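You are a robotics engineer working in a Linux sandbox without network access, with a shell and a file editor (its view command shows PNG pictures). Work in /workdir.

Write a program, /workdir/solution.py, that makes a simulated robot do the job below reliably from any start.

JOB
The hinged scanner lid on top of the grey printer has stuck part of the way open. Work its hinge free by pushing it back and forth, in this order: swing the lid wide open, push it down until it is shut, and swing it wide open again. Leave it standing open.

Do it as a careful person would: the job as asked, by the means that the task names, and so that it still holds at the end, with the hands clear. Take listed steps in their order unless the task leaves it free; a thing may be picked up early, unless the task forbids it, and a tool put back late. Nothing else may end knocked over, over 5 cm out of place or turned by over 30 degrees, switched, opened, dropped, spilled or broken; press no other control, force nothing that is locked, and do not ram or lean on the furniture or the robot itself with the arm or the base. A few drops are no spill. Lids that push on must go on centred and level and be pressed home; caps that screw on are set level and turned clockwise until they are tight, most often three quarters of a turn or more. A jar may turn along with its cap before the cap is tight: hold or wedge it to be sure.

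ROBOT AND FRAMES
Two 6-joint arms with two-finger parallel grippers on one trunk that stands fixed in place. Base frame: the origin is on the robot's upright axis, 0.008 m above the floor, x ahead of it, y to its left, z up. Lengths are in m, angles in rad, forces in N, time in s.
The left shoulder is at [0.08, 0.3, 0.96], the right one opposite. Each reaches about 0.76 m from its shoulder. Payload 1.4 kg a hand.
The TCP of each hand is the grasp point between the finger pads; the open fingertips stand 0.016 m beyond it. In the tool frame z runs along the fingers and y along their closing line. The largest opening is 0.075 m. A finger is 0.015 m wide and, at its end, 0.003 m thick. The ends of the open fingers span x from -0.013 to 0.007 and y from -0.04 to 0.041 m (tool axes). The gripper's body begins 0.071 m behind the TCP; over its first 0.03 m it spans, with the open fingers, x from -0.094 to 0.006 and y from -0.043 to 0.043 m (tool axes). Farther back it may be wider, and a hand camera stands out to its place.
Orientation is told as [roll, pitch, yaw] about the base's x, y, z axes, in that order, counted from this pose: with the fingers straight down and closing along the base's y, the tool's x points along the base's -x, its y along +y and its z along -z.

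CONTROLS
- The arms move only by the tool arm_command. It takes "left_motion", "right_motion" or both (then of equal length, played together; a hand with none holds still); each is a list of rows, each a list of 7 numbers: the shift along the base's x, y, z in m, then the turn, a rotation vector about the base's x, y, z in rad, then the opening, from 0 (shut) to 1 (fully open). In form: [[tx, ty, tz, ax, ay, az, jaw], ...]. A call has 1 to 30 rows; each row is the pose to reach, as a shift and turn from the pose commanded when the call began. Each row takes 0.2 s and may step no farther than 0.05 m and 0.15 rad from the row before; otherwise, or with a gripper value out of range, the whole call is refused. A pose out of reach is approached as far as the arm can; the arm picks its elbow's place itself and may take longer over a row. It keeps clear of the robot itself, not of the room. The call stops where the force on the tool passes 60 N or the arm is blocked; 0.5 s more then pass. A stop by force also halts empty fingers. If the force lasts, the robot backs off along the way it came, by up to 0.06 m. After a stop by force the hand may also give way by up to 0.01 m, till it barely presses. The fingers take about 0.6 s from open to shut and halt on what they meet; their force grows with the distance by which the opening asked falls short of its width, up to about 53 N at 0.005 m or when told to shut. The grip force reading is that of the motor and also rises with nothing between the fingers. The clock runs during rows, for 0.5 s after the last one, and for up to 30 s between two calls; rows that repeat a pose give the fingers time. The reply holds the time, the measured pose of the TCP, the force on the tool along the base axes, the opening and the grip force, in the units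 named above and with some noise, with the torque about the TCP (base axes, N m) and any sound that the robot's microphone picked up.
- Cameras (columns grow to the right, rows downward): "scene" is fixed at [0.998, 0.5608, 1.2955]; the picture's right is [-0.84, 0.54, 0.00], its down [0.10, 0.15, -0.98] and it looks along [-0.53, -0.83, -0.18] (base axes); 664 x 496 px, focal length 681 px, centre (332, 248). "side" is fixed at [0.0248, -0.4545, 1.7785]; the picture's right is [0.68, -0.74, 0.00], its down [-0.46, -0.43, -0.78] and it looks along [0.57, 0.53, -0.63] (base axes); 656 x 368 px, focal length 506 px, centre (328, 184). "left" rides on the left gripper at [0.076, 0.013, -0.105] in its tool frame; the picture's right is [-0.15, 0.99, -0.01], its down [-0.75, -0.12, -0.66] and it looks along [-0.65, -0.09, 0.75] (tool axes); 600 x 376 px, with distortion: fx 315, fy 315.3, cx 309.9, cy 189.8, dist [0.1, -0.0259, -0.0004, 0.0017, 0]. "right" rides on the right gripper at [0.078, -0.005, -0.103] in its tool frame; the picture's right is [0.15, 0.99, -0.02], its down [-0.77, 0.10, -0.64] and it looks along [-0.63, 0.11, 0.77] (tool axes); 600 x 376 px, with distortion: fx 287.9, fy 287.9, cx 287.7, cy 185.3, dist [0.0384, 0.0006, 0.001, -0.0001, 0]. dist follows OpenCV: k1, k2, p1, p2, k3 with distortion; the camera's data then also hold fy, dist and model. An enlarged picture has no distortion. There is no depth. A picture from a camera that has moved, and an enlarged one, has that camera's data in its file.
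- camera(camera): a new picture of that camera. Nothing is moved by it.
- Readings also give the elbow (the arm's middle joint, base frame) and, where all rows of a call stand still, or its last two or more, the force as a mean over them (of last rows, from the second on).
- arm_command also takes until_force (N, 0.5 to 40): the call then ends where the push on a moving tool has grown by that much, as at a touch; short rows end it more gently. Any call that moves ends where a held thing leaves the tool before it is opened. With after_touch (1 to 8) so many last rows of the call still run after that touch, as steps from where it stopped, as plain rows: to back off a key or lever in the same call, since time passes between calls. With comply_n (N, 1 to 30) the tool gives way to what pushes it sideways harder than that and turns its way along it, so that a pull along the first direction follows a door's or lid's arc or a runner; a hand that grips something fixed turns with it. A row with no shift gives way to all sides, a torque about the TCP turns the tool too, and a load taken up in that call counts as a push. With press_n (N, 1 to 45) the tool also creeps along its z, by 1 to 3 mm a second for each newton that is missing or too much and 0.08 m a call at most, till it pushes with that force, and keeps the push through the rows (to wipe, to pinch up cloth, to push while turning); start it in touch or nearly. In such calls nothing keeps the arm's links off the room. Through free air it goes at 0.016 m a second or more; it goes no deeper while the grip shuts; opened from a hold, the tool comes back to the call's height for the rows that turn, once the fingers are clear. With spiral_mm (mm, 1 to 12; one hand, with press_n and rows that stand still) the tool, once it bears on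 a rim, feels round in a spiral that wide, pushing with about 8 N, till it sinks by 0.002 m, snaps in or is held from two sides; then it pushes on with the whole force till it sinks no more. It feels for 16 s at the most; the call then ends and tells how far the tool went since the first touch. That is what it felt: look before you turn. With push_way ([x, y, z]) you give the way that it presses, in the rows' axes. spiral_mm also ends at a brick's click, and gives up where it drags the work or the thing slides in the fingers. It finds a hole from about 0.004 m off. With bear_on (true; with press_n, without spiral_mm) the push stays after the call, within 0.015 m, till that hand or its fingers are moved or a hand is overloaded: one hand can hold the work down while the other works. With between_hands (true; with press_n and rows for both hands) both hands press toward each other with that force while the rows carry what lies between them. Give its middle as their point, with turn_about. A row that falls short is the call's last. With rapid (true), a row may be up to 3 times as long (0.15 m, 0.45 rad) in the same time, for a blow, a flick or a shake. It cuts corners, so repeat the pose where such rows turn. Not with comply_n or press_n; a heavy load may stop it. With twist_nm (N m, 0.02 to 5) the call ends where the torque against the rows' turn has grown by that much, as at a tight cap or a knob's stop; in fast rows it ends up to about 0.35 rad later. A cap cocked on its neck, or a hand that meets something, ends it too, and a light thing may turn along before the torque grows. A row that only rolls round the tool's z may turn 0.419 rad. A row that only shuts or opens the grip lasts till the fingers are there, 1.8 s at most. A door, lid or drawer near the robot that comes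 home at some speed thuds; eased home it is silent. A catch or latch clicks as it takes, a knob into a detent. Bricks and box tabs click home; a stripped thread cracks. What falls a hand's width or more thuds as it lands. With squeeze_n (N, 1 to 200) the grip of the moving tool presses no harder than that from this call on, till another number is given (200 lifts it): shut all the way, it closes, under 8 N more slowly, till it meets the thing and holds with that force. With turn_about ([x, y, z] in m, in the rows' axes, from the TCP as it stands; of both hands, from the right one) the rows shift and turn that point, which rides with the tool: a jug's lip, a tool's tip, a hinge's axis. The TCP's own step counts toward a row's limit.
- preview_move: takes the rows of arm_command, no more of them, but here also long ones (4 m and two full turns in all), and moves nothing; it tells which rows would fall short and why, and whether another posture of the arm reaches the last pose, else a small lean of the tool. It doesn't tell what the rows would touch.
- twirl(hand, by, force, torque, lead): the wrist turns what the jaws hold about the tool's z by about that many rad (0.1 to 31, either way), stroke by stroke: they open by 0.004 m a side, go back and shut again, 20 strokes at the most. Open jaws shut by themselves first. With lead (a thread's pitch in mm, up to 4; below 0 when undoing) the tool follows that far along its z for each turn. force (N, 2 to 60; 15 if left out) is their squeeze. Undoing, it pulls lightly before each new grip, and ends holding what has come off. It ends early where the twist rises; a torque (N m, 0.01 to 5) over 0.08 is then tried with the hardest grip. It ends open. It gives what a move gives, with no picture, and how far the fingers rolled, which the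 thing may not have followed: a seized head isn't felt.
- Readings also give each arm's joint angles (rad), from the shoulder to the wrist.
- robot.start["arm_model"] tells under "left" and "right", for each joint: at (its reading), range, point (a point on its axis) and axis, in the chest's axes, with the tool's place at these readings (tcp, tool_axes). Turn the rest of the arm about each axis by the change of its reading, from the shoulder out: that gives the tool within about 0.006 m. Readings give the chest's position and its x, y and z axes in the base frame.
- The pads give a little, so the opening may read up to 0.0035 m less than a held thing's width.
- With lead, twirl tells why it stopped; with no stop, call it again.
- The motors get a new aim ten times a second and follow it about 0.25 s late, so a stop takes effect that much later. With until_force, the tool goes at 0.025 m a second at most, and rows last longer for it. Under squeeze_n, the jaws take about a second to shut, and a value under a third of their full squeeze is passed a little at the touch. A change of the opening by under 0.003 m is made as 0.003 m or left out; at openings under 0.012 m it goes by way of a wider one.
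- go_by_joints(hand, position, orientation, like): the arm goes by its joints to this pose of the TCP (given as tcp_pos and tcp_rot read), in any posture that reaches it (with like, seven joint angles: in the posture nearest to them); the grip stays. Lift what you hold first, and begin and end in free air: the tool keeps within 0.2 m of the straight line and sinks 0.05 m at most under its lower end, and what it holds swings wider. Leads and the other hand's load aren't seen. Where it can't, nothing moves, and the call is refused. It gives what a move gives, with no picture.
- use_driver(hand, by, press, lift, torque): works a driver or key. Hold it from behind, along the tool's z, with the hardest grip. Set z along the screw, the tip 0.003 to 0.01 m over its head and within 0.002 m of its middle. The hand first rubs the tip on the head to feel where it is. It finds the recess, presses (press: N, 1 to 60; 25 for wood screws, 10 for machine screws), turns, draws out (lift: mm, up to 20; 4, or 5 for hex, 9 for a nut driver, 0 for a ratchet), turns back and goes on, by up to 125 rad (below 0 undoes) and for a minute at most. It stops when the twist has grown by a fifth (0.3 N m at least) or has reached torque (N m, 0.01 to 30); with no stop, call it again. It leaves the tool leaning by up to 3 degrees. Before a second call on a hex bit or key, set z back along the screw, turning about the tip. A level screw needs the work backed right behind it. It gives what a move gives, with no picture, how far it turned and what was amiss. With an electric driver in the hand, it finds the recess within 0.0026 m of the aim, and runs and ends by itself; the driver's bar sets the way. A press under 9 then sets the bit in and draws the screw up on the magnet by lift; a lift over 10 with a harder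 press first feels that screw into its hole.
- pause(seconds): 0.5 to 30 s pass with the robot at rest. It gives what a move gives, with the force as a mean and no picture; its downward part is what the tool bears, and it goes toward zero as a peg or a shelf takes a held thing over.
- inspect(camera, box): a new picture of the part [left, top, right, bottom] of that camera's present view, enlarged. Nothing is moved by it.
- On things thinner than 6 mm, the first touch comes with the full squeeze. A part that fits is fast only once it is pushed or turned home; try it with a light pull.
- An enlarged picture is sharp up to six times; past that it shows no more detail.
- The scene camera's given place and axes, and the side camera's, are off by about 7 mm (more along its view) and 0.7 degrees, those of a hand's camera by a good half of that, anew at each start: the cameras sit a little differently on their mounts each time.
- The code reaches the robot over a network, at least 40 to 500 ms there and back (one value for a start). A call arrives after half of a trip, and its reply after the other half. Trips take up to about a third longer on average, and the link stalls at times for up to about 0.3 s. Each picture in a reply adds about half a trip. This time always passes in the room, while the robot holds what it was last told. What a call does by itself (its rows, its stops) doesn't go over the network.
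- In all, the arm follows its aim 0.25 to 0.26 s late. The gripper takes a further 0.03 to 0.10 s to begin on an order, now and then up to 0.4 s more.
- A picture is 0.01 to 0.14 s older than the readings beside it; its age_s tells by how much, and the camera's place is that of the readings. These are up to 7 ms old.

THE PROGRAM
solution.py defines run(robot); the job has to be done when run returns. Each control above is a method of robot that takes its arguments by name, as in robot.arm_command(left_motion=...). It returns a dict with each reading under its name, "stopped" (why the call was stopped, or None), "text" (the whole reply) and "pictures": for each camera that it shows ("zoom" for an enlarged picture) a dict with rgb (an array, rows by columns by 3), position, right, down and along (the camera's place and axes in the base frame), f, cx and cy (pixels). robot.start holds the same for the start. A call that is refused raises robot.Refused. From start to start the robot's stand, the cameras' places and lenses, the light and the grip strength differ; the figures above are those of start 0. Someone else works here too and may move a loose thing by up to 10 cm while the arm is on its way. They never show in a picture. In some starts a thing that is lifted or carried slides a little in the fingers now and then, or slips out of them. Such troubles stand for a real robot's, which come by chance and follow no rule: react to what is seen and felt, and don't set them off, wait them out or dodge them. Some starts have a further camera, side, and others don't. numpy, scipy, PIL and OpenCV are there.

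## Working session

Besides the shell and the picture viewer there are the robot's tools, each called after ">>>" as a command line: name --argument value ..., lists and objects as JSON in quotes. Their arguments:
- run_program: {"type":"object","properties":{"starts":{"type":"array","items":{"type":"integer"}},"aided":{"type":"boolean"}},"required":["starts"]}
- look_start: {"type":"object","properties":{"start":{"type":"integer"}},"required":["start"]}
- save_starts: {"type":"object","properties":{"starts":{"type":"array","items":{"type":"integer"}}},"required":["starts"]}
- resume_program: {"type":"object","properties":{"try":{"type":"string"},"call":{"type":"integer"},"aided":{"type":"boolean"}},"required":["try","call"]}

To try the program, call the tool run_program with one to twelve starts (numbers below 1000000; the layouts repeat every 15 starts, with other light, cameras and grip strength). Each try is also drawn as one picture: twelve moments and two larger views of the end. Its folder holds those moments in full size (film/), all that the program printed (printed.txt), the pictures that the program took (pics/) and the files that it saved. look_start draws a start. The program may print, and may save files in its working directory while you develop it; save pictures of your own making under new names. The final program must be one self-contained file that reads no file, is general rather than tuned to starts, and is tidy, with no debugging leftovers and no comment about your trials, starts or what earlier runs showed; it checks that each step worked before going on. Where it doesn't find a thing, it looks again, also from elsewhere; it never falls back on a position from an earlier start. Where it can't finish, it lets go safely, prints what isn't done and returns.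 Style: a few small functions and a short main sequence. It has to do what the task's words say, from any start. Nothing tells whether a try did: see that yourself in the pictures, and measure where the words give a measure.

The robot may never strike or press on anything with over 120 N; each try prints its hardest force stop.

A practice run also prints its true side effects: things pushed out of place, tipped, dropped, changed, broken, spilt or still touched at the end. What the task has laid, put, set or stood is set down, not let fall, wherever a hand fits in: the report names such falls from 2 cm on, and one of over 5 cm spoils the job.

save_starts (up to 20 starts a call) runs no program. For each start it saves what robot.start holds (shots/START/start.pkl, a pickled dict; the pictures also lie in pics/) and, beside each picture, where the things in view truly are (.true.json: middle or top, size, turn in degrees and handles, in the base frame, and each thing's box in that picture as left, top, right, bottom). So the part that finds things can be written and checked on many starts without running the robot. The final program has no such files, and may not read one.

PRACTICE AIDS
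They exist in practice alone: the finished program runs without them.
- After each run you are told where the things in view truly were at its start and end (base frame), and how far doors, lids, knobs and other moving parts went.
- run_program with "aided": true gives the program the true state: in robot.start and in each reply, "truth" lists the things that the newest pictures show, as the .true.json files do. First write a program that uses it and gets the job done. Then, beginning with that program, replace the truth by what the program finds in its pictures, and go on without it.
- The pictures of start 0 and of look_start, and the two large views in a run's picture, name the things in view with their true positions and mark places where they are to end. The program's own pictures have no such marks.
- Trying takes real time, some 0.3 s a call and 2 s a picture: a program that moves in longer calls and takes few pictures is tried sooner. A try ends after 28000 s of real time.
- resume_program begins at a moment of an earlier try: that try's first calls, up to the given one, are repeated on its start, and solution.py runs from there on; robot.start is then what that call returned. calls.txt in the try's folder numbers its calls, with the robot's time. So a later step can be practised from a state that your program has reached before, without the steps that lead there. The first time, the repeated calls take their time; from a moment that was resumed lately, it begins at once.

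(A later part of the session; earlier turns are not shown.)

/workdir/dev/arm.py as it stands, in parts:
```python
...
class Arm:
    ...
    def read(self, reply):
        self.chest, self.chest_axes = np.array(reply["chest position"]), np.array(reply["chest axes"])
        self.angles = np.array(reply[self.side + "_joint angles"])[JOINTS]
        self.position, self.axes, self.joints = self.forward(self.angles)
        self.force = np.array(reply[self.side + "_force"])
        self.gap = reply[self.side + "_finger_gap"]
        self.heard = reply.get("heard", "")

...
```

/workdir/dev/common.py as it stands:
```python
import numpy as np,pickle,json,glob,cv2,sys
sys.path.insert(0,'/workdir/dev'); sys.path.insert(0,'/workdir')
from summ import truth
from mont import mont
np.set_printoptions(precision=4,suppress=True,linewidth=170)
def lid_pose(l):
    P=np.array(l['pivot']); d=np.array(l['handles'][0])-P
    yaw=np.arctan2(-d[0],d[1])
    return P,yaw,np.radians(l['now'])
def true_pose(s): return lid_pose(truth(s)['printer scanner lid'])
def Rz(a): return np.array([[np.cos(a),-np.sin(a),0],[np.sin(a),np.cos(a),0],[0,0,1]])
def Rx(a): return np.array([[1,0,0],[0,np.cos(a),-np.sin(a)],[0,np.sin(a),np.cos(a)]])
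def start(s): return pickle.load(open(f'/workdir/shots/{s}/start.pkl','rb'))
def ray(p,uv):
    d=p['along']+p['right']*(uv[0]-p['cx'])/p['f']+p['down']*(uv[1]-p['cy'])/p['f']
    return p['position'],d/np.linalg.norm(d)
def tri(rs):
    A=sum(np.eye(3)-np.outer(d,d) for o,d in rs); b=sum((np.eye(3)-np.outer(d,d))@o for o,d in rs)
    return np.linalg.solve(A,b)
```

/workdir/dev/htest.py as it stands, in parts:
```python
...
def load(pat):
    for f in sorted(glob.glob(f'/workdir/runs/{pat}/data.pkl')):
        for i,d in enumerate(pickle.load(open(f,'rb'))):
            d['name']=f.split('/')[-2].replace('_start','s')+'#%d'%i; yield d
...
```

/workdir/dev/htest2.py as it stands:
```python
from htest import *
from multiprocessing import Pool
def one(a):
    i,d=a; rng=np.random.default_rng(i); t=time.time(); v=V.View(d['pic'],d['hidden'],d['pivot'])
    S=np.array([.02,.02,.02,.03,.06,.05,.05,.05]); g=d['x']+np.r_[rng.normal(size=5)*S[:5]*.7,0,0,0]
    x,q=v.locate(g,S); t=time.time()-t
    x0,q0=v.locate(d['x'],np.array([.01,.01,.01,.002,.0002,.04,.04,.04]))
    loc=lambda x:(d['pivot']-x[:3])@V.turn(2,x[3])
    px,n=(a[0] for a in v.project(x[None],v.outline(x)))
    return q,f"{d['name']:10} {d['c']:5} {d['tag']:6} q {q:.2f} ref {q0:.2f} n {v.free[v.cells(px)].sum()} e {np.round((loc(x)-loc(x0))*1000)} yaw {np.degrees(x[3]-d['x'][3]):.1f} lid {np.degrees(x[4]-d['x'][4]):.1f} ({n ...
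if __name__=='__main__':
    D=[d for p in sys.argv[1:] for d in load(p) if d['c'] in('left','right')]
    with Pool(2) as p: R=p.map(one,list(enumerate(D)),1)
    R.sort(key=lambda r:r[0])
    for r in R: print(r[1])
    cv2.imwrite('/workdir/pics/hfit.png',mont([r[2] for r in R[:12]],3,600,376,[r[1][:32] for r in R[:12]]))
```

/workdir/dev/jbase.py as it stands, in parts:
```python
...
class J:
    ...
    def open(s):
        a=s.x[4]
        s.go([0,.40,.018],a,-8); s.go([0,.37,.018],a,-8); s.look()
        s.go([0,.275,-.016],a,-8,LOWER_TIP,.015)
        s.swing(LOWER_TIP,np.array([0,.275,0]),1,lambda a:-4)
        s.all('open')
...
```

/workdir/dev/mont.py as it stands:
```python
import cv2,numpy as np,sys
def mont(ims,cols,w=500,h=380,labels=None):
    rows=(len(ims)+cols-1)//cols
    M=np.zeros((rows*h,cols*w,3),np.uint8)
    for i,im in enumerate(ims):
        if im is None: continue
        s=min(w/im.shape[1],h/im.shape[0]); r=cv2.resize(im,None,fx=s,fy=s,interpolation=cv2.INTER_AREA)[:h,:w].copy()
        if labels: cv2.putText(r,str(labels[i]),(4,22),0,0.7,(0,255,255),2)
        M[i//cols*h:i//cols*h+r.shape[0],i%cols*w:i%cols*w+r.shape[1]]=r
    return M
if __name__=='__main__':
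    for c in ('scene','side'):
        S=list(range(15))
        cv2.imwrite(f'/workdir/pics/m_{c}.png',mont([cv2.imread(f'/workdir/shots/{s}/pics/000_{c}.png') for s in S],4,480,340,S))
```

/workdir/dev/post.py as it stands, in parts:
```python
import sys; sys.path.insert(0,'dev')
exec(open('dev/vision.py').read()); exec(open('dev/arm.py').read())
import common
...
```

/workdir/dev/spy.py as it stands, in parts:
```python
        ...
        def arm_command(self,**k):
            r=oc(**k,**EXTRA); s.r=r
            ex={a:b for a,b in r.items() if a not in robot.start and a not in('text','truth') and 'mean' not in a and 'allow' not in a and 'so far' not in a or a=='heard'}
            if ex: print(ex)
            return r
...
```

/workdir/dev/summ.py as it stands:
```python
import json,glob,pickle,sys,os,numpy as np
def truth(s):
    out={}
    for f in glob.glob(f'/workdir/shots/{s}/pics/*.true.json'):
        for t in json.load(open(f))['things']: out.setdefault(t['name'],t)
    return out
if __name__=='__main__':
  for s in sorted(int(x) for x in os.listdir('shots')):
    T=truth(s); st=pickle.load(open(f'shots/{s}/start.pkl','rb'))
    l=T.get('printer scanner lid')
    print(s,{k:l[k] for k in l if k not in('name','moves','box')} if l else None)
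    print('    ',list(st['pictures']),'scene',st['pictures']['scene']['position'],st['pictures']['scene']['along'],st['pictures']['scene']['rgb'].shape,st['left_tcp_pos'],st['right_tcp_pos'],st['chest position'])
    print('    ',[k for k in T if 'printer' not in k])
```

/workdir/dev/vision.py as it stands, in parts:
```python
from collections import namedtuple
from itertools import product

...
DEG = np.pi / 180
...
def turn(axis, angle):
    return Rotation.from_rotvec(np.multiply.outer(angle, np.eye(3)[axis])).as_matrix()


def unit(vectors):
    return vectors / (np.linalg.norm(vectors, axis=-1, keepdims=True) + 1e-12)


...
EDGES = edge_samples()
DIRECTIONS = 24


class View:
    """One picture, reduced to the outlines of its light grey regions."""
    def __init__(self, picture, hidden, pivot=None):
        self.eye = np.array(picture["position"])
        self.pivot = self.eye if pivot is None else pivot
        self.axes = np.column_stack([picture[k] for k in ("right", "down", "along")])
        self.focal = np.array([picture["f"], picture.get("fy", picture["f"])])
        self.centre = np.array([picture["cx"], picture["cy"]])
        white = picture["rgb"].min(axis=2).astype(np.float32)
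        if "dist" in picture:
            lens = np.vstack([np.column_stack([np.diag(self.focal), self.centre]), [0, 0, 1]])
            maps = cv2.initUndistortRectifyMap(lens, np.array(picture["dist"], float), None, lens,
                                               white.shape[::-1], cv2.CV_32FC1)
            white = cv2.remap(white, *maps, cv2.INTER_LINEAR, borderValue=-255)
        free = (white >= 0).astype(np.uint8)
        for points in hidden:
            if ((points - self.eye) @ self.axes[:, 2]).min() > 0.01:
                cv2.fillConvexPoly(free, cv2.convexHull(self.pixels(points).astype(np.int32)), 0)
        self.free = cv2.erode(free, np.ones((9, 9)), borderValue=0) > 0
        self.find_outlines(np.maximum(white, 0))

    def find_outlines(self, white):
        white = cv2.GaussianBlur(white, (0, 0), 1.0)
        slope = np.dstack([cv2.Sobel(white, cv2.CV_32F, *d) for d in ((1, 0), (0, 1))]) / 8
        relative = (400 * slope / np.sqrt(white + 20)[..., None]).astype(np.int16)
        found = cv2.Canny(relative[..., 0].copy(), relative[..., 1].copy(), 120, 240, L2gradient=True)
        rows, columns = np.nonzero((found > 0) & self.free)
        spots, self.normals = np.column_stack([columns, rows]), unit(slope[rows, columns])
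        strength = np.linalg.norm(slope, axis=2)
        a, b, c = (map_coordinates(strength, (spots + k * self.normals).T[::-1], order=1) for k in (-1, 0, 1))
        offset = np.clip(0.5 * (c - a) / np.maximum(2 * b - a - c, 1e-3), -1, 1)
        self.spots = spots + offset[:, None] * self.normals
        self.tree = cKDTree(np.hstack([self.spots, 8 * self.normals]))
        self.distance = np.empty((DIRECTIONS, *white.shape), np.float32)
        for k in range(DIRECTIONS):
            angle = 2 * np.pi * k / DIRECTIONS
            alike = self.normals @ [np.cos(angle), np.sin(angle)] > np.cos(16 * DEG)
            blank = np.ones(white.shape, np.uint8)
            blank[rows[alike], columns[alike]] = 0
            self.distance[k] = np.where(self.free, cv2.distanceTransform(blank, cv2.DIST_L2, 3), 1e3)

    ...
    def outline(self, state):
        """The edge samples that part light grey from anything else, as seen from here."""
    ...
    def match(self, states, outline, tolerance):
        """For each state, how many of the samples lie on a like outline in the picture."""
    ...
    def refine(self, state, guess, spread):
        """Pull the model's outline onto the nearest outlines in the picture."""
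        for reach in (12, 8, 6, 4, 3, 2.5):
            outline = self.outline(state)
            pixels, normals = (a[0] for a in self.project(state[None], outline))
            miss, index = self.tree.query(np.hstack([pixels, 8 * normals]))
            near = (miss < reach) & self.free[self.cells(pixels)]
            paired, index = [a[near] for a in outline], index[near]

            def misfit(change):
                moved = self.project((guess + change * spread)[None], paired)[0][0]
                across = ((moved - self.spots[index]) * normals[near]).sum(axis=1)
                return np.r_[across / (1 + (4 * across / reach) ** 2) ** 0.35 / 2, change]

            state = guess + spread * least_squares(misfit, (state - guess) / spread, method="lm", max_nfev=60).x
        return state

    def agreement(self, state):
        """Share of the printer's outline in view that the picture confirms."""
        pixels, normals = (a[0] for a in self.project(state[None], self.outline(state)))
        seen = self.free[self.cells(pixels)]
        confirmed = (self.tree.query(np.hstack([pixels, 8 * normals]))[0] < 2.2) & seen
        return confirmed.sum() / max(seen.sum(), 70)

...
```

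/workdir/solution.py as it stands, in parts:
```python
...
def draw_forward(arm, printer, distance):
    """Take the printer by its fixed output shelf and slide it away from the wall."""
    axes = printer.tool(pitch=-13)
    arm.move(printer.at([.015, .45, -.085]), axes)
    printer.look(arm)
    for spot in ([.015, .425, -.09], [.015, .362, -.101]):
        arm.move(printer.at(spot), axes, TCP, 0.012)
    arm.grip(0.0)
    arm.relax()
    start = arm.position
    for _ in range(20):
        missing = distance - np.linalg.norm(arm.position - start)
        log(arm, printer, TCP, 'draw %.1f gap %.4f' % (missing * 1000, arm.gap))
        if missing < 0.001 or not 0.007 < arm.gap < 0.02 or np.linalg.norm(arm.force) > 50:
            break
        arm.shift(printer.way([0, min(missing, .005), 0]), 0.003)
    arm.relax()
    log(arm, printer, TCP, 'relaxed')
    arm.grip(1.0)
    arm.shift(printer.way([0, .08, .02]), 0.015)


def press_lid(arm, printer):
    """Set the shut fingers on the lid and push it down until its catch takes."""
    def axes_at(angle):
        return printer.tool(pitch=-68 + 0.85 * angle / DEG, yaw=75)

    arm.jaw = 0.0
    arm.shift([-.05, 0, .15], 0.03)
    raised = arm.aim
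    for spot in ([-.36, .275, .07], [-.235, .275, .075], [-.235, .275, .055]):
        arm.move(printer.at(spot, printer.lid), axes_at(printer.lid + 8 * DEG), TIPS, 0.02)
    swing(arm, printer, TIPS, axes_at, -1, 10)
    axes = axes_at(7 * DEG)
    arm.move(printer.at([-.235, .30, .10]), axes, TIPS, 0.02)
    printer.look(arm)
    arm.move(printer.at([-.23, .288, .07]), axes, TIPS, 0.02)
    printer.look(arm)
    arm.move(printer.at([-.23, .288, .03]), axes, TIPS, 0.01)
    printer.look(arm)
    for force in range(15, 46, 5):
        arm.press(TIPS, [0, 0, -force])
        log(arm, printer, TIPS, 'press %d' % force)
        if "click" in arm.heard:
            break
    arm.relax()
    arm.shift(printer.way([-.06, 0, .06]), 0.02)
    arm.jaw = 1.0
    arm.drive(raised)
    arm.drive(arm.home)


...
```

```bash
cd /workdir/dev && python3 - <<'EOF'
s=open('vision.py').read()
s=s.replace('''            blank = np.ones(white.shape, np.uint8)
            blank[rows[alike], columns[alike]] = 0
''','''            marks = np.zeros(white.shape, np.uint8)
            marks[rows[alike], columns[alike]] = 1
            pieces = cv2.connectedComponents(marks)[1]
            blank = 1 - marks * (np.bincount(pieces.ravel())[pieces] >= SHORTEST)
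''').replace('DIRECTIONS = 24\n','DIRECTIONS = 24\nSHORTEST = 12\n')
open('vision.py','w').write(s)
EOF
cat > stest.py <<'EOF'
from htest import *
from common import *
from multiprocessing import Pool
import os
G=np.array([.87,-.15,.96,.8,.22,0,0,0]); S=np.array([.1,.15,.015,.25,.08,.01,.01,.01])
def search(self,guess,spread,random,tries,tols,mode,keep):
    states = guess + spread * random.normal(size=(tries, 8))
    best = states[:1] / 2 + guess / 2
    for i,tolerance in enumerate(tols):
        if i==0 or mode: outline = [a[::2] for a in self.outline(best[0])]
        score = self.match(states, outline, tolerance) - 0.3 * (((states - guess) / spread) ** 2).sum(axis=1)
        best = states[np.argsort(-score)[:tries // keep]]
        a, b, c = best[random.integers(len(best), size=(3, tries // 2))]
        states = np.vstack([best, a + 0.5 * (b - c)])
    return best[:3]
T=(40,30,22,16,12,9); T2=(30,26,22,19,16,14,12,10,9,8,7,6)
CF=[(1,6000,T,1,40),(1,6000,T,0,40),(12,6000,T,0,40),(12,6000,T,1,40),(24,6000,T,0,40),(12,3000,T2,0,20),(24,3000,T2,0,20),(24,3000,T2,1,20)]
def one(a):
    rng=np.random.default_rng(1)
    if isinstance(a,tuple):
        s,c=a; P,y,l=true_pose(s); args=(start(s)['pictures'][c],[]); g,sp,x0=G,S,np.r_[P,y,l,0,0,0]; tol=.03
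    else:
        args=(a['pic'],a['hidden'],a['pivot']); x0=a['x']; g=G.copy(); g[4]=x0[4]+.05; sp=np.r_[S[:5],.05,.05,.05]; tol=.04
    out=[]; last=None
    for sh,*cf in CF:
        if sh!=last: V.SHORTEST=last=sh; v=V.View(*args)
        x=max([v.refine(s,g,sp) for s in search(v,g,sp,rng,*cf)[:2]],key=v.agreement)
        out.append(np.linalg.norm(x[:3]+Rz(x[3])@[0,.3,0]-x0[:3]-Rz(x0[3])@[0,.3,0])<tol and abs(x[4]-x0[4])<.025)
    return out
if __name__=='__main__':
    with Pool(2) as p:
        for name,L in (('scene',[(s,'scene') for s in range(30)]),('side',[(s,'side') for s in range(20)]),('left',[d for d in load('024_*') if d['c']=='left' and d['tag']!='near'])):
            print(name,np.mean(p.map(one,L,1),0),flush=True)
EOF
OMP_NUM_THREADS=1 OPENBLAS_NUM_THREADS=1 python3 stest.py
```

```text
scene [0.6667 0.8333 1.     1.     1.     0.9667 1.     1.    ]
side [0.9  0.95 1.   1.   1.   1.   1.   1.  ]
left [0.1429 0.2857 0.6071 0.4643 0.4643 0.3571 0.4643 0.4643]
```

```bash
cd /workdir/dev && python3 - <<'EOF'
s=open('vision.py').read()
s=s.replace('''        best = states[:1] / 2 + guess / 2
        for tolerance in (40, 30, 22, 16, 12, 9):
            outline = [a[::2] for a in self.outline(best[0])]
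''','''        outline = [a[::2] for a in self.outline((guess + states[0]) / 2)]
        for tolerance in (40, 30, 22, 16, 12, 9):
''')
open('vision.py','w').write(s)
s=open('stest.py').read()
s=s.replace("CF=[(1,6000","T3=(24,18,14,11,9,7,6)\nCF=[(12,6000,T,0,40),(12,6000,T3,0,40),(12,3000,T2,0,20),(12,6000,T2,0,40),(12,6000,T2,1,40),(12,6000,T3,0,100)]#[(1,6000")
s=s.replace("g=G.copy(); g[4]=x0[4]+.05; sp=np.r_[S[:5],.05,.05,.05]; tol=.04","sp=np.array([.02,.02,.02,.02,.06,.05,.05,.05]); g=x0+np.r_[np.random.default_rng(len(a['name'])+int(a['pivot'][0]*1e5)).normal(size=5)*sp[:5],0,0,0]; tol=.04")
s=s.replace("out.append(np.linalg.norm","out.append(v.agreement(x))#(np.linalg.norm")
s=s[:s.index('        for name,L')]+'''        for name,L in (('left',[d for d in load('024_*') if d['c']=='left' and d['tag']!='near']),('near',[d for d in load('024_*') if d['c']=='left' and d['tag']=='near']),('right',[d for d in load('024_*') if d['c']=='right'])):
            Q=np.array(p.map(one,L,1)); print(name,Q.mean(0),(Q>Q.max(1,keepdims=True)-.06).mean(0),flush=True)
'''
open('stest2.py','w').write(s)
EOF
OMP_NUM_THREADS=1 OPENBLAS_NUM_THREADS=1 python3 stest2.py
```

```text
left [0.8712 0.9146 0.8862 0.8862 0.8916 0.8949] [0.8571 1.     0.9286 0.9286 0.9286 0.9286]
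near [0.7559 0.7902 0.7627 0.7485 0.8032 0.8029] [0.75 0.8  0.8  0.75 0.9  0.9 ]
right [0.7249 0.7869 0.6773 0.7146 0.798  0.7419] [0.6667 0.8333 0.4167 0.6667 0.9167 0.6667]
```

```bash
cd /workdir/dev && sed -i 's/for tolerance in (40, 30, 22, 16, 12, 9):/for tolerance in (26, 19, 14, 11, 9, 7, 6):/; s/for reach in (12, 8, 6, 4, 3, 2.5):/for reach in (14, 12, 10, 8, 6, 4, 3, 2.5):/' vision.py && export OMP_NUM_THREADS=1 OPENBLAS_NUM_THREADS=1 && python3 htest2.py '024_*' | head -24; python3 vtest2.py | sed -n '1,8p;26,30p'
```

```text
024s1#9    left  near   q 0.65 ref 0.71 n 158 e [ 5. 16.  2.] yaw -0.7 lid 0.6 (21.4) t 13.1
024s8#10   left  drawn  q 0.69 ref 0.93 n 126 e [43. -5.  1.] yaw 2.6 lid 0.0 (21.2) t 12.9
024s8#9    left  near   q 0.73 ref 0.71 n 97 e [ 4. 16.  3.] yaw -1.5 lid 0.5 (21.4) t 12.9
024s6#9    left  near   q 0.73 ref 0.73 n 135 e [-1. -0.  2.] yaw 0.0 lid -0.6 (21.4) t 10.9
024s7#9    left  near   q 0.74 ref 0.75 n 151 e [-0. -1.  1.] yaw 0.2 lid -0.4 (21.4) t 13.9
024s8#19   right near   q 0.76 ref 0.76 n 134 e [ 0.  0. -1.] yaw 1.0 lid -0.2 (1.9) t 11.0
024s7#17   right near   q 0.78 ref 0.79 n 87 e [-0. -0. -0.] yaw -0.0 lid -0.2 (1.8) t 9.1
024s7#19   right near   q 0.78 ref 0.64 n 88 e [ 1. -3. -0.] yaw -0.8 lid -2.0 (1.6) t 9.8
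024s2#9    left  near   q 0.79 ref 0.78 n 158 e [-0. -1.  1.] yaw -1.3 lid -0.5 (21.4) t 13.2
024s6#17   right near   q 0.80 ref 0.79 n 66 e [ 0. -1. -2.] yaw -1.0 lid -2.1 (1.8) t 9.8
024s6#18   right near   q 0.80 ref 0.83 n 71 e [ 0. -1. -0.] yaw -1.1 lid -6.0 (1.8) t 11.2
024s1#5    left  near   q 0.83 ref 0.80 n 110 e [-2.  0. -2.] yaw -0.5 lid -0.4 (12.0) t 10.7
024s6#23   left  near   q 0.83 ref 0.89 n 93 e [-0.  1. -0.] yaw 0.6 lid -3.3 (-0.0) t 12.5
024s8#5    left  near   q 0.84 ref 0.83 n 93 e [-2. -4. -2.] yaw 1.0 lid -0.4 (13.7) t 12.2
024s1#23   left  near   q 0.84 ref 0.83 n 132 e [0. 0. 0.] yaw -0.1 lid -0.3 (-0.0) t 11.2
024s8#14   left  open2  q 0.84 ref 0.84 n 96 e [-0. -4. -2.] yaw -0.6 lid -0.7 (33.5) t 12.7
024s7#18   right near   q 0.86 ref 0.65 n 77 e [ 1.  0. -0.] yaw -0.1 lid -2.8 (1.8) t 1.6
024s1#27   left  near   q 0.86 ref 0.83 n 106 e [-2.  1. -2.] yaw -0.3 lid -0.3 (9.2) t 1.6
024s1#19   right near   q 0.86 ref 0.86 n 78 e [-1.  1.  5.] yaw 0.2 lid 0.4 (2.3) t 1.8
024s2#5    left  near   q 0.86 ref 0.69 n 94 e [-4. 13. -2.] yaw 0.9 lid -0.4 (12.0) t 1.6
024s7#5    left  near   q 0.87 ref 0.90 n 119 e [-1. -3. -1.] yaw 0.1 lid -0.3 (12.0) t 1.8
024s6#19   right near   q 0.87 ref 0.77 n 97 e [-1.  4. 15.] yaw -0.9 lid 1.0 (1.7) t 2.5
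024s8#6    left  open1  q 0.87 ref 0.86 n 136 e [-1. -0. -4.] yaw -0.4 lid -0.4 (21.4) t 2.0
024s8#24   left  ajar   q 0.87 ref 0.86 n 136 e [ 0. -1. -3.] yaw 0.1 lid -0.3 (4.5) t 1.7
Still running in the background as job /tmp/bash_jobs.1000/0659d5e5bf69 (pid 3981).
```

```bash
tail -11 /tmp/bash_jobs.1000/0659d5e5bf69/stdout; cd /workdir; cat dev/post.py | head -30; grep -h "^press" runs/02[34]_*/log.txt | grep click | tr -s ' '
```

```text
024s8#24   left  ajar   q 0.87 ref 0.86 n 136 e [ 0. -1. -3.] yaw 0.1 lid -0.3 (4.5) t 1.7
80
    17 side  q 0.52 e [ 4  8 -5]       yaw   0.4 lid  -0.2 t 11.9
    26 scene q 0.63 e [ 8 -8  6]       yaw   0.1 lid  -0.3 t 14.0
     2 side  q 0.63 e [6 5 1]          yaw   0.3 lid  -0.1 t 15.4
     6 scene q 0.65 e [ 5 -1  3]       yaw   0.9 lid  -0.1 t 13.2
500039 scene q 0.67 e [-7 -9  7]       yaw  -0.0 lid  -0.2 t 14.0
500030 scene q 0.68 e [14  7  7]       yaw   0.4 lid  -0.3 t 14.0
    15 scene q 0.69 e [-13  -9   4]    yaw  -0.3 lid  -0.4 t 14.6
[0.003 0.003 0.003 0.003 0.004 0.004 0.005 0.005 0.005 0.005 0.005 0.006 0.006 0.006 0.006 0.006 0.006 0.006 0.007 0.007 0.008 0.008 0.008 0.009 0.009 0.009 0.009 0.009
 0.009 0.009 0.009 0.009 0.01  0.01  0.01  0.01  0.01  0.011 0.011 0.011 0.011 0.011 0.012 0.012 0.013 0.013 0.013 0.013 0.014 0.014 0.015 0.017 0.017 0.018 0.019 0.02 ]
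import sys; sys.path.insert(0,'dev')
exec(open('dev/vision.py').read()); exec(open('dev/arm.py').read())
import common
np.set_printoptions(precision=2,suppress=True,linewidth=200)
def tool(yaw,pitch): return turn(2,yaw)@turn(0,np.pi/2-pitch*DEG)
K=np.array([80,80,80,10,10,10.])
class R: pass
def lead(arm,q,F,pt):
    f=lambda q:(lambda p,r,_:p+r@pt)(*arm.forward(q))
    return np.array([(f(q+d)-f(q))/1e-4 for d in np.eye(6)*1e-4])@F/K
for yaw in (0,20,30,38):
  for pitch in (-8,-18):
    out=[]
    for n in (5,7,3,12,6,13):
        r=R(); r.start=common.start(n); arm=Arm(r,'left'); P,y,_=common.true_pose(n)[:3]
        pos=P+turn(2,y)@[.02,.348,.01]
        arm.angles=np.array([.5,.6,1,-.5,1.5,-1.57]); q=arm.solve(pos,tool(y-yaw*DEG,pitch),LOWER_TIP)
        l=lead(arm,q,np.array([0,0,38.]),LOWER_TIP)
        out.append('%d: j4 %.2f>%.2f j6 %.2f>%.2f d%.2f'%(n,q[3],q[3]+l[3],q[5],q[5]+l[5],np.linalg.norm(arm.forward(q+l)[0]-arm.forward(q)[0])))
    print(yaw,pitch,' | '.join(out))
press 40 [-0.227 0.289 0.032] [ 0.1 -0.3 3. ] lag 0.009 click
press 15 [-0.225 0.29 0.043] [-2.6 0.1 3.8] lag 0.020 click
press 15 [-0.229 0.291 0.047] [-1.2 -0.9 8.8] lag 0.022 click
press 20 [-0.228 0.29 0.034] [-3. 1.8 0.6] lag 0.008 click
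```

```bash
cd /workdir/dev && cp arm.py arm_v2.py && cat > arm.py <<'EOF'


# ---------------------------------------------------------------- the arms

TCP, TIPS, LOWER_TIP = np.zeros(3), np.array([0, 0, .016]), np.array([0, -.0375, .016])
JOINTS = [0, 1, 3, 4, 5, 6]
JOINT_MARGIN = 0.12
JOINT_STIFFNESS = np.array([80, 80, 80, 10, 10, 10])  # N m / rad


class Failure(Exception):
    """A step of the job could not be done."""


class Blocked(Failure):
    """The robot has stopped a move."""


class Arm:
    """One arm. Its joints are soft, so their commanded angles are kept apart from the read ones."""

    def __init__(self, robot, side):
        self.robot, self.side, self.jaw = robot, side, 1.0
        self.model = {k: np.array(v, float) for k, v in robot.start["arm_model"][side].items()}
        self.low, self.high = (self.model["range"][JOINTS] + [JOINT_MARGIN, -JOINT_MARGIN]).T
        self.read(robot.start)
        self.aim = self.home = self.angles

    def read(self, reply):
        self.chest, self.chest_axes = np.array(reply["chest position"]), np.array(reply["chest axes"])
        self.angles = np.array(reply[self.side + "_joint angles"])[JOINTS]
        self.position, self.axes = self.forward(self.angles)
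        self.force = np.array(reply[self.side + "_force"])
        self.gap = reply[self.side + "_finger_gap"]
        self.clicked = "click" in reply.get("heard", "")

    def forward(self, angles, point=TCP):
        """Place of a point of the tool, and the tool's axes, at these joint angles."""
        axes, shift = self.chest_axes.T, self.chest
        for i, angle in zip(JOINTS, angles):
            joint = shift + axes @ self.model["point"][i]
            axes = axes @ cv2.Rodrigues(self.model["axis"][i] * (angle - self.model["at"][i]))[0]
            shift = joint - axes @ self.model["point"][i]
        tool = axes @ self.model["tool_axes"].T
        return shift + axes @ self.model["tcp"] + tool @ point, tool

    def place(self, point):
        return self.position + self.axes @ point

    def solve(self, position, axes, point=TCP, lead=0.0):
        """Joint angles that put a point of the tool there; the orientation gives way first."""
        def misfit(angles):
            place, tool = self.forward(angles, point)
            return np.r_[40 * (place - position), (tool - axes).ravel()]

        low, high = self.low - np.minimum(lead, 0), self.high - np.maximum(lead, 0)
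        result = least_squares(misfit, np.clip(self.angles, low, high), bounds=(low, high), xtol=1e-5)
        if np.linalg.norm(result.fun[:3]) / 40 > 0.01:
            raise Failure("the printer is out of reach")
        return result.x

    def follow(self, aims):
        """Command one set of joint angles after the other."""
        p0, r0 = self.forward(self.aim)
        rows = [np.r_[p - p0, Rotation.from_matrix(r @ r0.T).as_rotvec(), self.jaw].tolist()
                for p, r in map(self.forward, aims)]
        reply = self.robot.arm_command(**{self.side + "_motion": rows})
        self.read(reply)
        self.aim = self.angles if reply["stopped"] else aims[-1]
        if reply["stopped"]:
            raise Blocked(reply["stopped"])

    def drive(self, aim, step=0.03, hold=1):
        """Take the commanded joint angles straight to aim."""
        way = np.linalg.norm(self.forward(aim)[0] - self.forward(self.aim)[0])
        count = int(max(way / step, np.abs(aim - self.aim).sum() / 0.14)) + 1
        aims = [*np.linspace(self.aim, aim, count + 1)[1:], *[aim] * hold]
        for first in range(0, len(aims), 30):
            self.follow(aims[first:first + 30])

    def move(self, position, axes, point=TCP, step=0.025):
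        """Move by what is missing to this pose, keeping the push that the joints now give."""
        lead = self.aim - self.angles
        self.drive(self.solve(position, axes, point, lead) + lead, step)

    def shift(self, offset):
        position, axes = self.forward(self.aim)
        self.drive(self.solve(position + offset, axes), 0.015)

    def creep(self, start, end, axes, point, step):
        """Take a point of the tool along a line in short steps. Tell whether it got to the end."""
        way = unit(end - start)
        self.move(start, axes, point)
        for _ in range(60):
            before = self.place(point)
            missing = (end - before) @ way
            if missing < 0.002:
                return True
            self.move(end - max(missing - step, 0) * way, axes, point)
            if self.force @ way < -10 and (self.place(point) - before) @ way < step / 2:
                break
        return False

    def aim_for(self, angles, point, force):
        """What to command so that the arm, held at these angles, gives this force at that point."""
        place = self.forward(angles, point)[0]
        levers = np.array([self.forward(angles + d, point)[0] - place for d in 1e-4 * np.eye(6)]) / 1e-4
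        return np.clip(angles + levers @ force / JOINT_STIFFNESS, self.low, self.high)

    def press(self, point, force):
        """Bear for a moment on what the point touches, and ease off again."""
        ramp = np.linspace(self.aim, self.aim_for(self.angles, point, force), 12)
        with suppress(Blocked):
            self.follow([*ramp[1:], ramp[-1], *ramp[::-1]])

    def relax(self):
        self.drive(np.clip(self.angles, self.low, self.high), 0.015)

    def grip(self, jaw):
        self.jaw = jaw
        self.drive(self.aim, hold=5)

    def hulls(self):
        """Corner points of convex shapes around the gripper's body and fingers."""
        hulls = [list(product((-.095, .008), (-.05, .05), (-.1, -.068)))]
        for s in (-1, 1):
            pad = s * (self.gap / 2 - .004)
            hulls.append([*product((-.008, .006), (pad, pad + s * .012), [.019]),
                          *product((-.095, .008), (pad, pad + s * .032), [-.068])])
        return [np.array(hull) @ self.axes.T + self.position for hull in hulls]
EOF
sed -i 's/^from itertools import product/from contextlib import suppress\nfrom itertools import product/' vision.py
cat > job.py <<'EOF'


# ---------------------------------------------------------------- keeping track of the printer

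class Printer:
    """Where the printer stands and how far its lid is open, as last seen."""

    def __init__(self, robot):
        self.robot, self.camera_errors = robot, {}
        self.hinge = self.yaw = self.lid = self.first_place = None

    def way(self, vector, lid=0.0):
        return turn(2, self.yaw) @ turn(0, lid) @ vector

    def at(self, spot, lid=0.0):
        return self.hinge + self.way(spot, lid)

    def polar(self, position):
        """Distance from the hinge, and angle about it."""
        _, y, z = (position - self.hinge) @ turn(2, self.yaw)
        return np.hypot(y, z), np.arctan2(z, y)

    def tool(self, pitch, yaw=0):
        """Axes of a hand that points at the printer's front, one finger above the other."""
        return turn(2, self.yaw + yaw * DEG) @ turn(0, (90 - pitch) * DEG)

    def displacement(self):
        return np.linalg.norm((self.at(MIDDLE) - self.first_place)[:2])

    def fit(self, camera, arm, guess, spread):
        """Take a picture and fit the printer's shape to it. Tell whether that worked."""
        picture = self.robot.camera(camera=camera)["pictures"][camera]
        view = View(picture, arm.hulls(), arm.position) if arm else View(picture, [], picture["position"])
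        doubt = 0.05 if arm and camera not in self.camera_errors else 0.015
        error = self.camera_errors.get(camera, np.zeros(3))
        state, agreement = view.locate(np.r_[guess, error], np.r_[spread, [doubt] * 3])
        if agreement > 0.62:
            self.hinge, (self.yaw, self.lid), self.camera_errors[camera] = np.split(state, [3, 5])
        return agreement > 0.62

    def look(self, arm, spot, axes, lid_doubt=0.01):
        """Renew all this with the hand's camera, from that spot or else from others near it."""
        for aside, doubt in (([0, 0, 0], .012), ([0, .03, .02], .03), ([0, .06, .05], .06)):
            arm.move(self.at(np.add(spot, aside)), axes)
            if self.fit(arm.side, arm, np.r_[self.hinge, self.yaw, self.lid], [*[doubt] * 4, lid_doubt]):
                return
        raise Failure("the hand's camera cannot make out the printer")

    def survey(self, arm):
        self.look(arm, [.22, .56, .08], self.tool(pitch=0, yaw=18), lid_doubt=0.07)

    def find(self, arm):
        """Search the space ahead of the robot with the fixed cameras, then with the hand's."""
        fixed = [name for name in ("scene", "side") if name in self.robot.start["pictures"]]
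        found = any(self.fit(camera, None, *SEARCH_SPACE) for camera in fixed)
        arm.shift([0, 0, .07])
        for yaw in (90, 70, 110):
            if not found:
                arm.move(arm.position + [0, 0, .03], turn(2, yaw * DEG) @ turn(0, 90 * DEG))
                found = self.fit(arm.side, arm, *SEARCH_SPACE)
        if not found:
            raise Failure("no camera shows the printer")
        self.survey(arm)
        self.first_place = self.at(MIDDLE)


# ---------------------------------------------------------------- the steps

SEARCH_SPACE = [.85, -.15, .96, .8, .2], [.1, .15, .02, .25, .08]  # middle and spread
MIDDLE = [0, .2, 0]
SHUT, AJAR, WIDE, FULLY_OPEN = 1 * DEG, 5.5 * DEG, 30 * DEG, 35 * DEG
MOST_DISPLACEMENT = 0.043
SUPPORT_HEIGHT = 0.21  # the paper support on the lid swings back by this much per rad


def swing(arm, printer, point, axes_at, sense, most):
    """Push the lid up (sense 1) or down (-1). Tell whether it came to a stop under the fingers."""
    force = 3.0
    with suppress(Blocked):
        while force <= most:
            before = arm.place(point)
            radius, angle = printer.polar(before)
            if radius > 0.298 or not 2 * DEG < angle < FULLY_OPEN + 20 * DEG:
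                arm.relax()
                return False
            way = printer.way([0, 0, sense], angle)
            ahead = arm.solve(before + 0.005 * way, axes_at(angle), point)
            arm.drive(arm.aim_for(ahead, point, force * unit(way + [0, 0, sense])), 0.01)
            if (arm.place(point) - before) @ way < 0.003:
                force += 1.5
    arm.relax()
    return True


def lift_lid(arm, printer):
    """Put the lower finger under the lid's edge and push it up. Tell whether it came to a stop."""
    def under_lid(radius):
        return turn(0, printer.lid) @ [0, radius, -.014]

    axes = printer.tool(pitch=-6, yaw=-22)
    printer.look(arm, under_lid(.38) + [0, .015, .04], axes)
    stopped = False
    if arm.creep(printer.at(under_lid(.345)), printer.at(under_lid(.265)), axes, LOWER_TIP, 0.005):
        stopped = swing(arm, printer, LOWER_TIP, lambda angle: axes, 1, 18)
        printer.lid = printer.polar(arm.place(LOWER_TIP))[1]
        arm.move(arm.place(LOWER_TIP) + printer.way([0, .01, -.012]), axes, LOWER_TIP)
    arm.shift(printer.way([0, .09, .012]))
    return stopped


def draw_forward(arm, printer, distance):
    """Take the printer by its fixed output shelf and slide it away from the wall."""
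    axes, forward = printer.tool(pitch=-13), printer.way([0, 1, 0])
    arm.move(printer.at([.02, .45, -.085]), axes)
    if arm.creep(printer.at([.02, .425, -.09]), printer.at([.02, .361, -.103]), axes, TCP, 0.005):
        arm.grip(0.0)
        arm.relax()
        start = arm.position
        for _ in range(40):
            pull = -arm.force @ forward
            missing = distance + pull * 1e-4 - np.linalg.norm(arm.position - start)
            if missing < 0 or pull > 50 or not 0.007 < arm.gap < 0.02:
                break
            arm.shift(np.clip(missing / 2, 0.0015, 0.005) * forward)
        arm.relax()
        arm.grip(1.0)
    arm.shift(printer.way([0, .08, .02]))
    printer.hinge = printer.hinge + distance * forward


def release_catch(arm, printer, height):
    """Set the shut fingertips into the groove under the lid's edge and spread them."""
    axes = printer.tool(pitch=0)
    arm.jaw = 0.0
    printer.look(arm, [.1, .39, height], axes)
    if not arm.creep(printer.at([.1, .335, height]), printer.at([.1, .275, height]), axes, TIPS, 0.0025):
        for jaw in (0.15, 0.3, 0.5, 0.75, 1.0):
            arm.grip(jaw)
        arm.relax()
        arm.grip(0.8)
        printer.lid = 8 * DEG
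    arm.shift(printer.way([0, .08, 0]))
    arm.jaw = 1.0


def push_lid_down(arm, printer):
    """Set the shut fingers on the lid and push it down until its catch takes."""
    def axes_at(angle):
        return printer.tool(pitch=-68 + 0.85 * angle / DEG, yaw=75)

    axes = axes_at(7 * DEG)
    arm.jaw = 0.0
    arm.shift([-.05, 0, .15])
    raised = arm.aim
    if printer.lid > AJAR:
        printer.look(arm, [-.36, .42, .14], axes_at(20 * DEG))
        for spot in ([-.36, .275, .075], [-.235, .275, .075], [-.235, .275, .055]):
            arm.move(printer.at(spot, printer.lid), axes_at(printer.lid + 8 * DEG), TIPS)
        swing(arm, printer, TIPS, axes_at, -1, 9)
        printer.lid = printer.polar(arm.place(TIPS))[1] - 7.5 * DEG
        arm.move(printer.at([-.235, .28, .08], printer.lid), axes, TIPS)
    printer.look(arm, [-.235, .38, .12], axes, lid_doubt=0.02)
    if printer.lid < AJAR:
        for height in (.08, .06, .035):
            arm.move(printer.at([-.23, .285, height]), axes, TIPS, 0.012)
        for force in range(15, 51, 5):
            arm.press(TIPS, [0, 0, -force])
            if arm.clicked or printer.polar(arm.place(TIPS))[0] > 0.297:
                break
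        arm.relax()
    arm.shift(printer.way([-.06, 0, .06]))
    arm.jaw = 1.0
    arm.drive(raised)
    arm.drive(arm.home)


def open_wide(left, right, printer):
    heights = cycle((-.011, -.02, -.006))
    for _ in range(10):
        if printer.lid < AJAR:
            release_catch(left, printer, next(heights))
            printer.survey(left)
            continue
        stopped = lift_lid(left, printer)
        printer.survey(left)
        room = min((FULLY_OPEN - printer.lid) * SUPPORT_HEIGHT, MOST_DISPLACEMENT - printer.displacement())
        if stopped and room > 0.008:
            draw_forward(left, printer, room)
            printer.survey(left)
        elif stopped and printer.lid > WIDE:
            return
    raise Failure(f"the lid opens to {printer.lid / DEG:.0f} degrees only")


def shut(left, right, printer):
    for _ in range(3):
        push_lid_down(right, printer)
        printer.survey(left)
        if printer.lid < SHUT:
            return
    raise Failure("the lid's catch does not take")


def run(robot):
    left, right, printer = Arm(robot, "left"), Arm(robot, "right"), Printer(robot)
    steps = [("swing the lid wide open", open_wide), ("push it shut", shut), ("swing it wide open again", open_wide)]
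    try:
        printer.find(left)
        while steps:
            steps[0][1](left, right, printer)
            steps.pop(0)
    except (Failure, robot.Refused) as reason:
        print(f"Not done: {', '.join(name for name, _ in steps)} ({reason})")
EOF
sed -i 's/^from itertools import product/from itertools import cycle, product/' vision.py
cat > trace.py <<'EOF'


# ---- development wrapper
import pickle,sys,time
np.set_printoptions(precision=3,suppress=True,linewidth=200)
LOG=[];DATA=[];CTX={}
def _wrap():
    g=globals()
    def log(*a): LOG.append(' '.join(' '.join(map(str,a)).split()))
    f0=Arm.follow
    def follow(s,aims):
        try: f0(s,aims)
        except Blocked as e: log('!! BLOCKED',e); raise
        finally:
            fr=sys._getframe(1); names=[]
            while fr and fr.f_code.co_name!='step':
                names.append(fr.f_code.co_name+(':%.1f'%fr.f_locals['force'] if fr.f_code.co_name=='swing' else ':%d'%-fr.f_locals['force'][2] if fr.f_code.co_name=='press' else '')); fr=fr.f_back
            p=CTX['p']
            if p.hinge is not None:
                R=turn(2,p.yaw); pt=LOWER_TIP if 'lift_lid' in names else TIPS
                log('.','/'.join(n for n in names[:4][::-1] if n not in('drive','move')),(s.place(pt)-p.hinge)@R,'r %.3f a %.1f'%(p.polar(s.place(pt))[0],p.polar(s.place(pt))[1]/DEG),np.round(s.force@R),'lag %.3f gap %.3f'%(np.linalg.norm(s.forward(s.aim)[0]-s.position),s.gap),'CLICK'*s.clicked)
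    Arm.follow=follow
    l0=View.locate
    def locate(s,guess,spread):
        t=time.time(); x,q=l0(s,guess,spread); DATA[-1].update(g=guess,S=spread,x=x,q=q); CTX['t']=time.time()-t; return x,q
    View.locate=locate
    i0=View.__init__
    def init(s,pic,hidden,pivot=None): DATA.append(dict(pic=pic,hidden=hidden,pivot=np.array(pivot))); i0(s,pic,hidden,pivot)
    View.__init__=init
    t0=Printer.fit
    def fit(s,c,arm,guess,spread):
        CTX['p']=s; ok=t0(s,c,arm,guess,spread); d=DATA[-1]; d.update(c=c,tag=sys._getframe(2).f_code.co_name,axes=arm and arm.axes); x=d['x']; R=turn(2,x[3]); fr=lambda x:x[:3]+turn(2,x[3])@[0,.3,0]
        log('== fit',len(DATA)-1,c,d['tag'],'q %.2f'%d['q'],'' if ok else 'REJECTED','lid %.1f (%.1f)'%(x[4]/DEG,guess[4]/DEG),'chg',np.round((fr(x)-fr(d['g']))@R*1000),'yaw %.1f'%(x[3]/DEG),'err',np.round(x[5:]@R/DEG,1),'' if s.first_place is None or d['tag']!='survey' else 'disp %.1f'%(s.displacement()*1000),'t %.0f'%CTX['t'])
        return ok
    Printer.fit=fit
    def w(n):
        f=g[n]
        def step(*a):
            r=f(*a); log('==',n,a[2:],'->',r); return r
        g[n]=step
    for n in('lift_lid','draw_forward','release_catch','push_lid_down','press_home'):
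        if n in g: w(n)
_wrap(); _run=run
def run(robot):
    try: _run(robot)
    finally: pickle.dump(DATA,open('data.pkl','wb')); open('log.txt','w').write('\n'.join(LOG)+'\n')
EOF
cd .. && cat dev/vision.py dev/arm.py dev/job.py dev/trace.py > solution.py && python3 -c "import solution"
```

```text
(no output)
```

>>> run_program --starts '[2,8]'

```text
start 2: the program ran to its end; ended at 678 s after 382 calls; force stops 1, the hardest at 60 N; side effects: none; picture: runs/025_start2/film.png
truly, at the start (base frame, m): printer scanner lid middle [0.779, -0.061, 1.029], turned to 12.0 degrees (shut 0.0, open 36.0); printer scan button middle [0.493, -0.024, 0.867], slid to -0.0 (shut 0.0, open 0.003); printer power button middle [0.522, 0.01, 0.867], slid to -0.0 (shut 0.0, open 0.003); dresser top right drawer middle [0.535, -0.084, 0.593], slid to 0.0 (shut 0.0, open 0.304); paper stack middle [0.614, -0.003, 0.749], turned -130.0 degrees; printer paper tray middle [0.622, -0.01, 0.737], slid to 0.0 (shut 0.0, open 0.17); shredder mode dial middle [0.48, 0.381, 0.464], turned to 0.0 degrees (shut 0.0, open 120.0)
truly, at the end (base frame, m): printer scanner lid middle [0.774, -0.054, 1.074], turned to 34.9 degrees (shut 0.0, open 36.0); printer clean button middle [0.406, -0.067, 0.867], slid to -0.0 (shut 0.0, open 0.003); printer copy button middle [0.431, -0.036, 0.867], slid to -0.0 (shut 0.0, open 0.003); printer power button middle [0.488, 0.034, 0.867], slid to -0.0 (shut 0.0, open 0.003); dresser top right drawer middle [0.535, -0.084, 0.593], slid to 0.0 (shut 0.0, open 0.304); paper stack middle [0.578, 0.025, 0.749], turned -129.0 degrees; printer paper tray middle [0.587, 0.018, 0.737], slid to 0.0025 (shut 0.0, open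 0.17); printer middle [0.695, -0.005, 0.841], turned -129.0 degrees
truly, parts that move: printer scanner lid turns from 0 (shut) to 36 (open) degrees: 12 at the start, -0 to 34.9 on the way, 34.9 at the end; printer scan button slides from 0 (shut) to 3 (open) mm: -0 at the start, -0 to -0 on the way, -0 at the end; printer power button slides from 0 (shut) to 3 (open) mm: -0 at the start, -0 to -0 on the way, -0 at the end; dresser top right drawer slides from 0 (shut) to 304 (open) mm: 0 at the start, 0 to 0 on the way, 0 at the end; printer paper tray slides from 0 (shut) to 170 (open) mm: 0 at the start, 0 to 2.8 on the way, 2.5 at the end; shredder mode dial turns from 0 (shut) to 120 (open) degrees: 0 at the start, 0 to 0 on the way, 0 at the end; dresser top left drawer slides from 0 (shut) to 304 (open) mm: 0 at the start, 0 to 0 on the way, 0 at the end; dresser middle drawer slides from 0 (shut) to 304 (open) mm: 0 at the start, 0 to 0 on the way, 0 at the end

start 8: the program ran to its end; ended at 407 s after 236 calls; force stops 0; side effects: none; picture: runs/025_start8/film.png
truly, at the start (base frame, m): printer scanner lid middle [0.775, -0.102, 1.038], turned to 13.7 degrees (shut 0.0, open 36.0); printer clean button middle [0.432, -0.124, 0.872], slid to -0.0 (shut 0.0, open 0.003); printer copy button middle [0.458, -0.094, 0.872], slid to -0.0 (shut 0.0, open 0.003); printer scan button middle [0.488, -0.06, 0.872], slid to -0.0 (shut 0.0, open 0.003); dresser top right drawer middle [0.53, -0.12, 0.598], slid to 0.0 (shut 0.0, open 0.304); paper stack middle [0.609, -0.04, 0.754], turned -131.0 degrees; printer paper tray middle [0.617, -0.047, 0.742], slid to 0.0 (shut 0.0, open 0.17); shredder mode dial middle [0.48, 0.346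, 0.469], turned to 0.0 degrees (shut 0.0, open 120.0)
truly, at the end (base frame, m): printer scanner lid middle [0.763, -0.099, 1.074], turned to 31.9 degrees (shut 0.0, open 36.0); printer clean button middle [0.398, -0.1, 0.872], slid to -0.0 (shut 0.0, open 0.003); printer copy button middle [0.425, -0.07, 0.872], slid to -0.0 (shut 0.0, open 0.003); printer scan button middle [0.455, -0.036, 0.872], slid to -0.0 (shut 0.0, open 0.003); printer power button middle [0.485, -0.003, 0.872], slid to -0.0 (shut 0.0, open 0.003); dresser top right drawer middle [0.53, -0.12, 0.598], slid to 0.0 (shut 0.0, open 0.304); paper stack middle [0.576, -0.017, 0.754], turned -131.0 degrees; printer paper tray middle [0.584, -0.024, 0.742], slid to 0.0 (shut 0.0, open 0.17)
truly, parts that move: printer scanner lid turns from 0 (shut) to 36 (open) degrees: 13.7 at the start, -0 to 32.4 on the way, 31.9 at the end; printer clean button slides from 0 (shut) to 3 (open) mm: -0 at the start, -0 to -0 on the way, -0 at the end; printer copy button slides from 0 (shut) to 3 (open) mm: -0 at the start, -0 to -0 on the way, -0 at the end; printer scan button slides from 0 (shut) to 3 (open) mm: -0 at the start, -0 to -0 on the way, -0 at the end; dresser top right drawer slides from 0 (shut) to 304 (open) mm: 0 at the start, 0 to 0 on the way, 0 at the end; printer paper tray slides from 0 (shut) to 170 (open) mm: 0 at the start, 0 to 0 on the way, 0 at the end; shredder mode dial turns from 0 (shut) to 120 (open) degrees: 0 at the start, 0 to 0 on the way, 0 at the end; printer power button slides from 0 (shut) to 3 (open) mm: -0 at the start, -0 to -0 on the way, -0 at the end
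```

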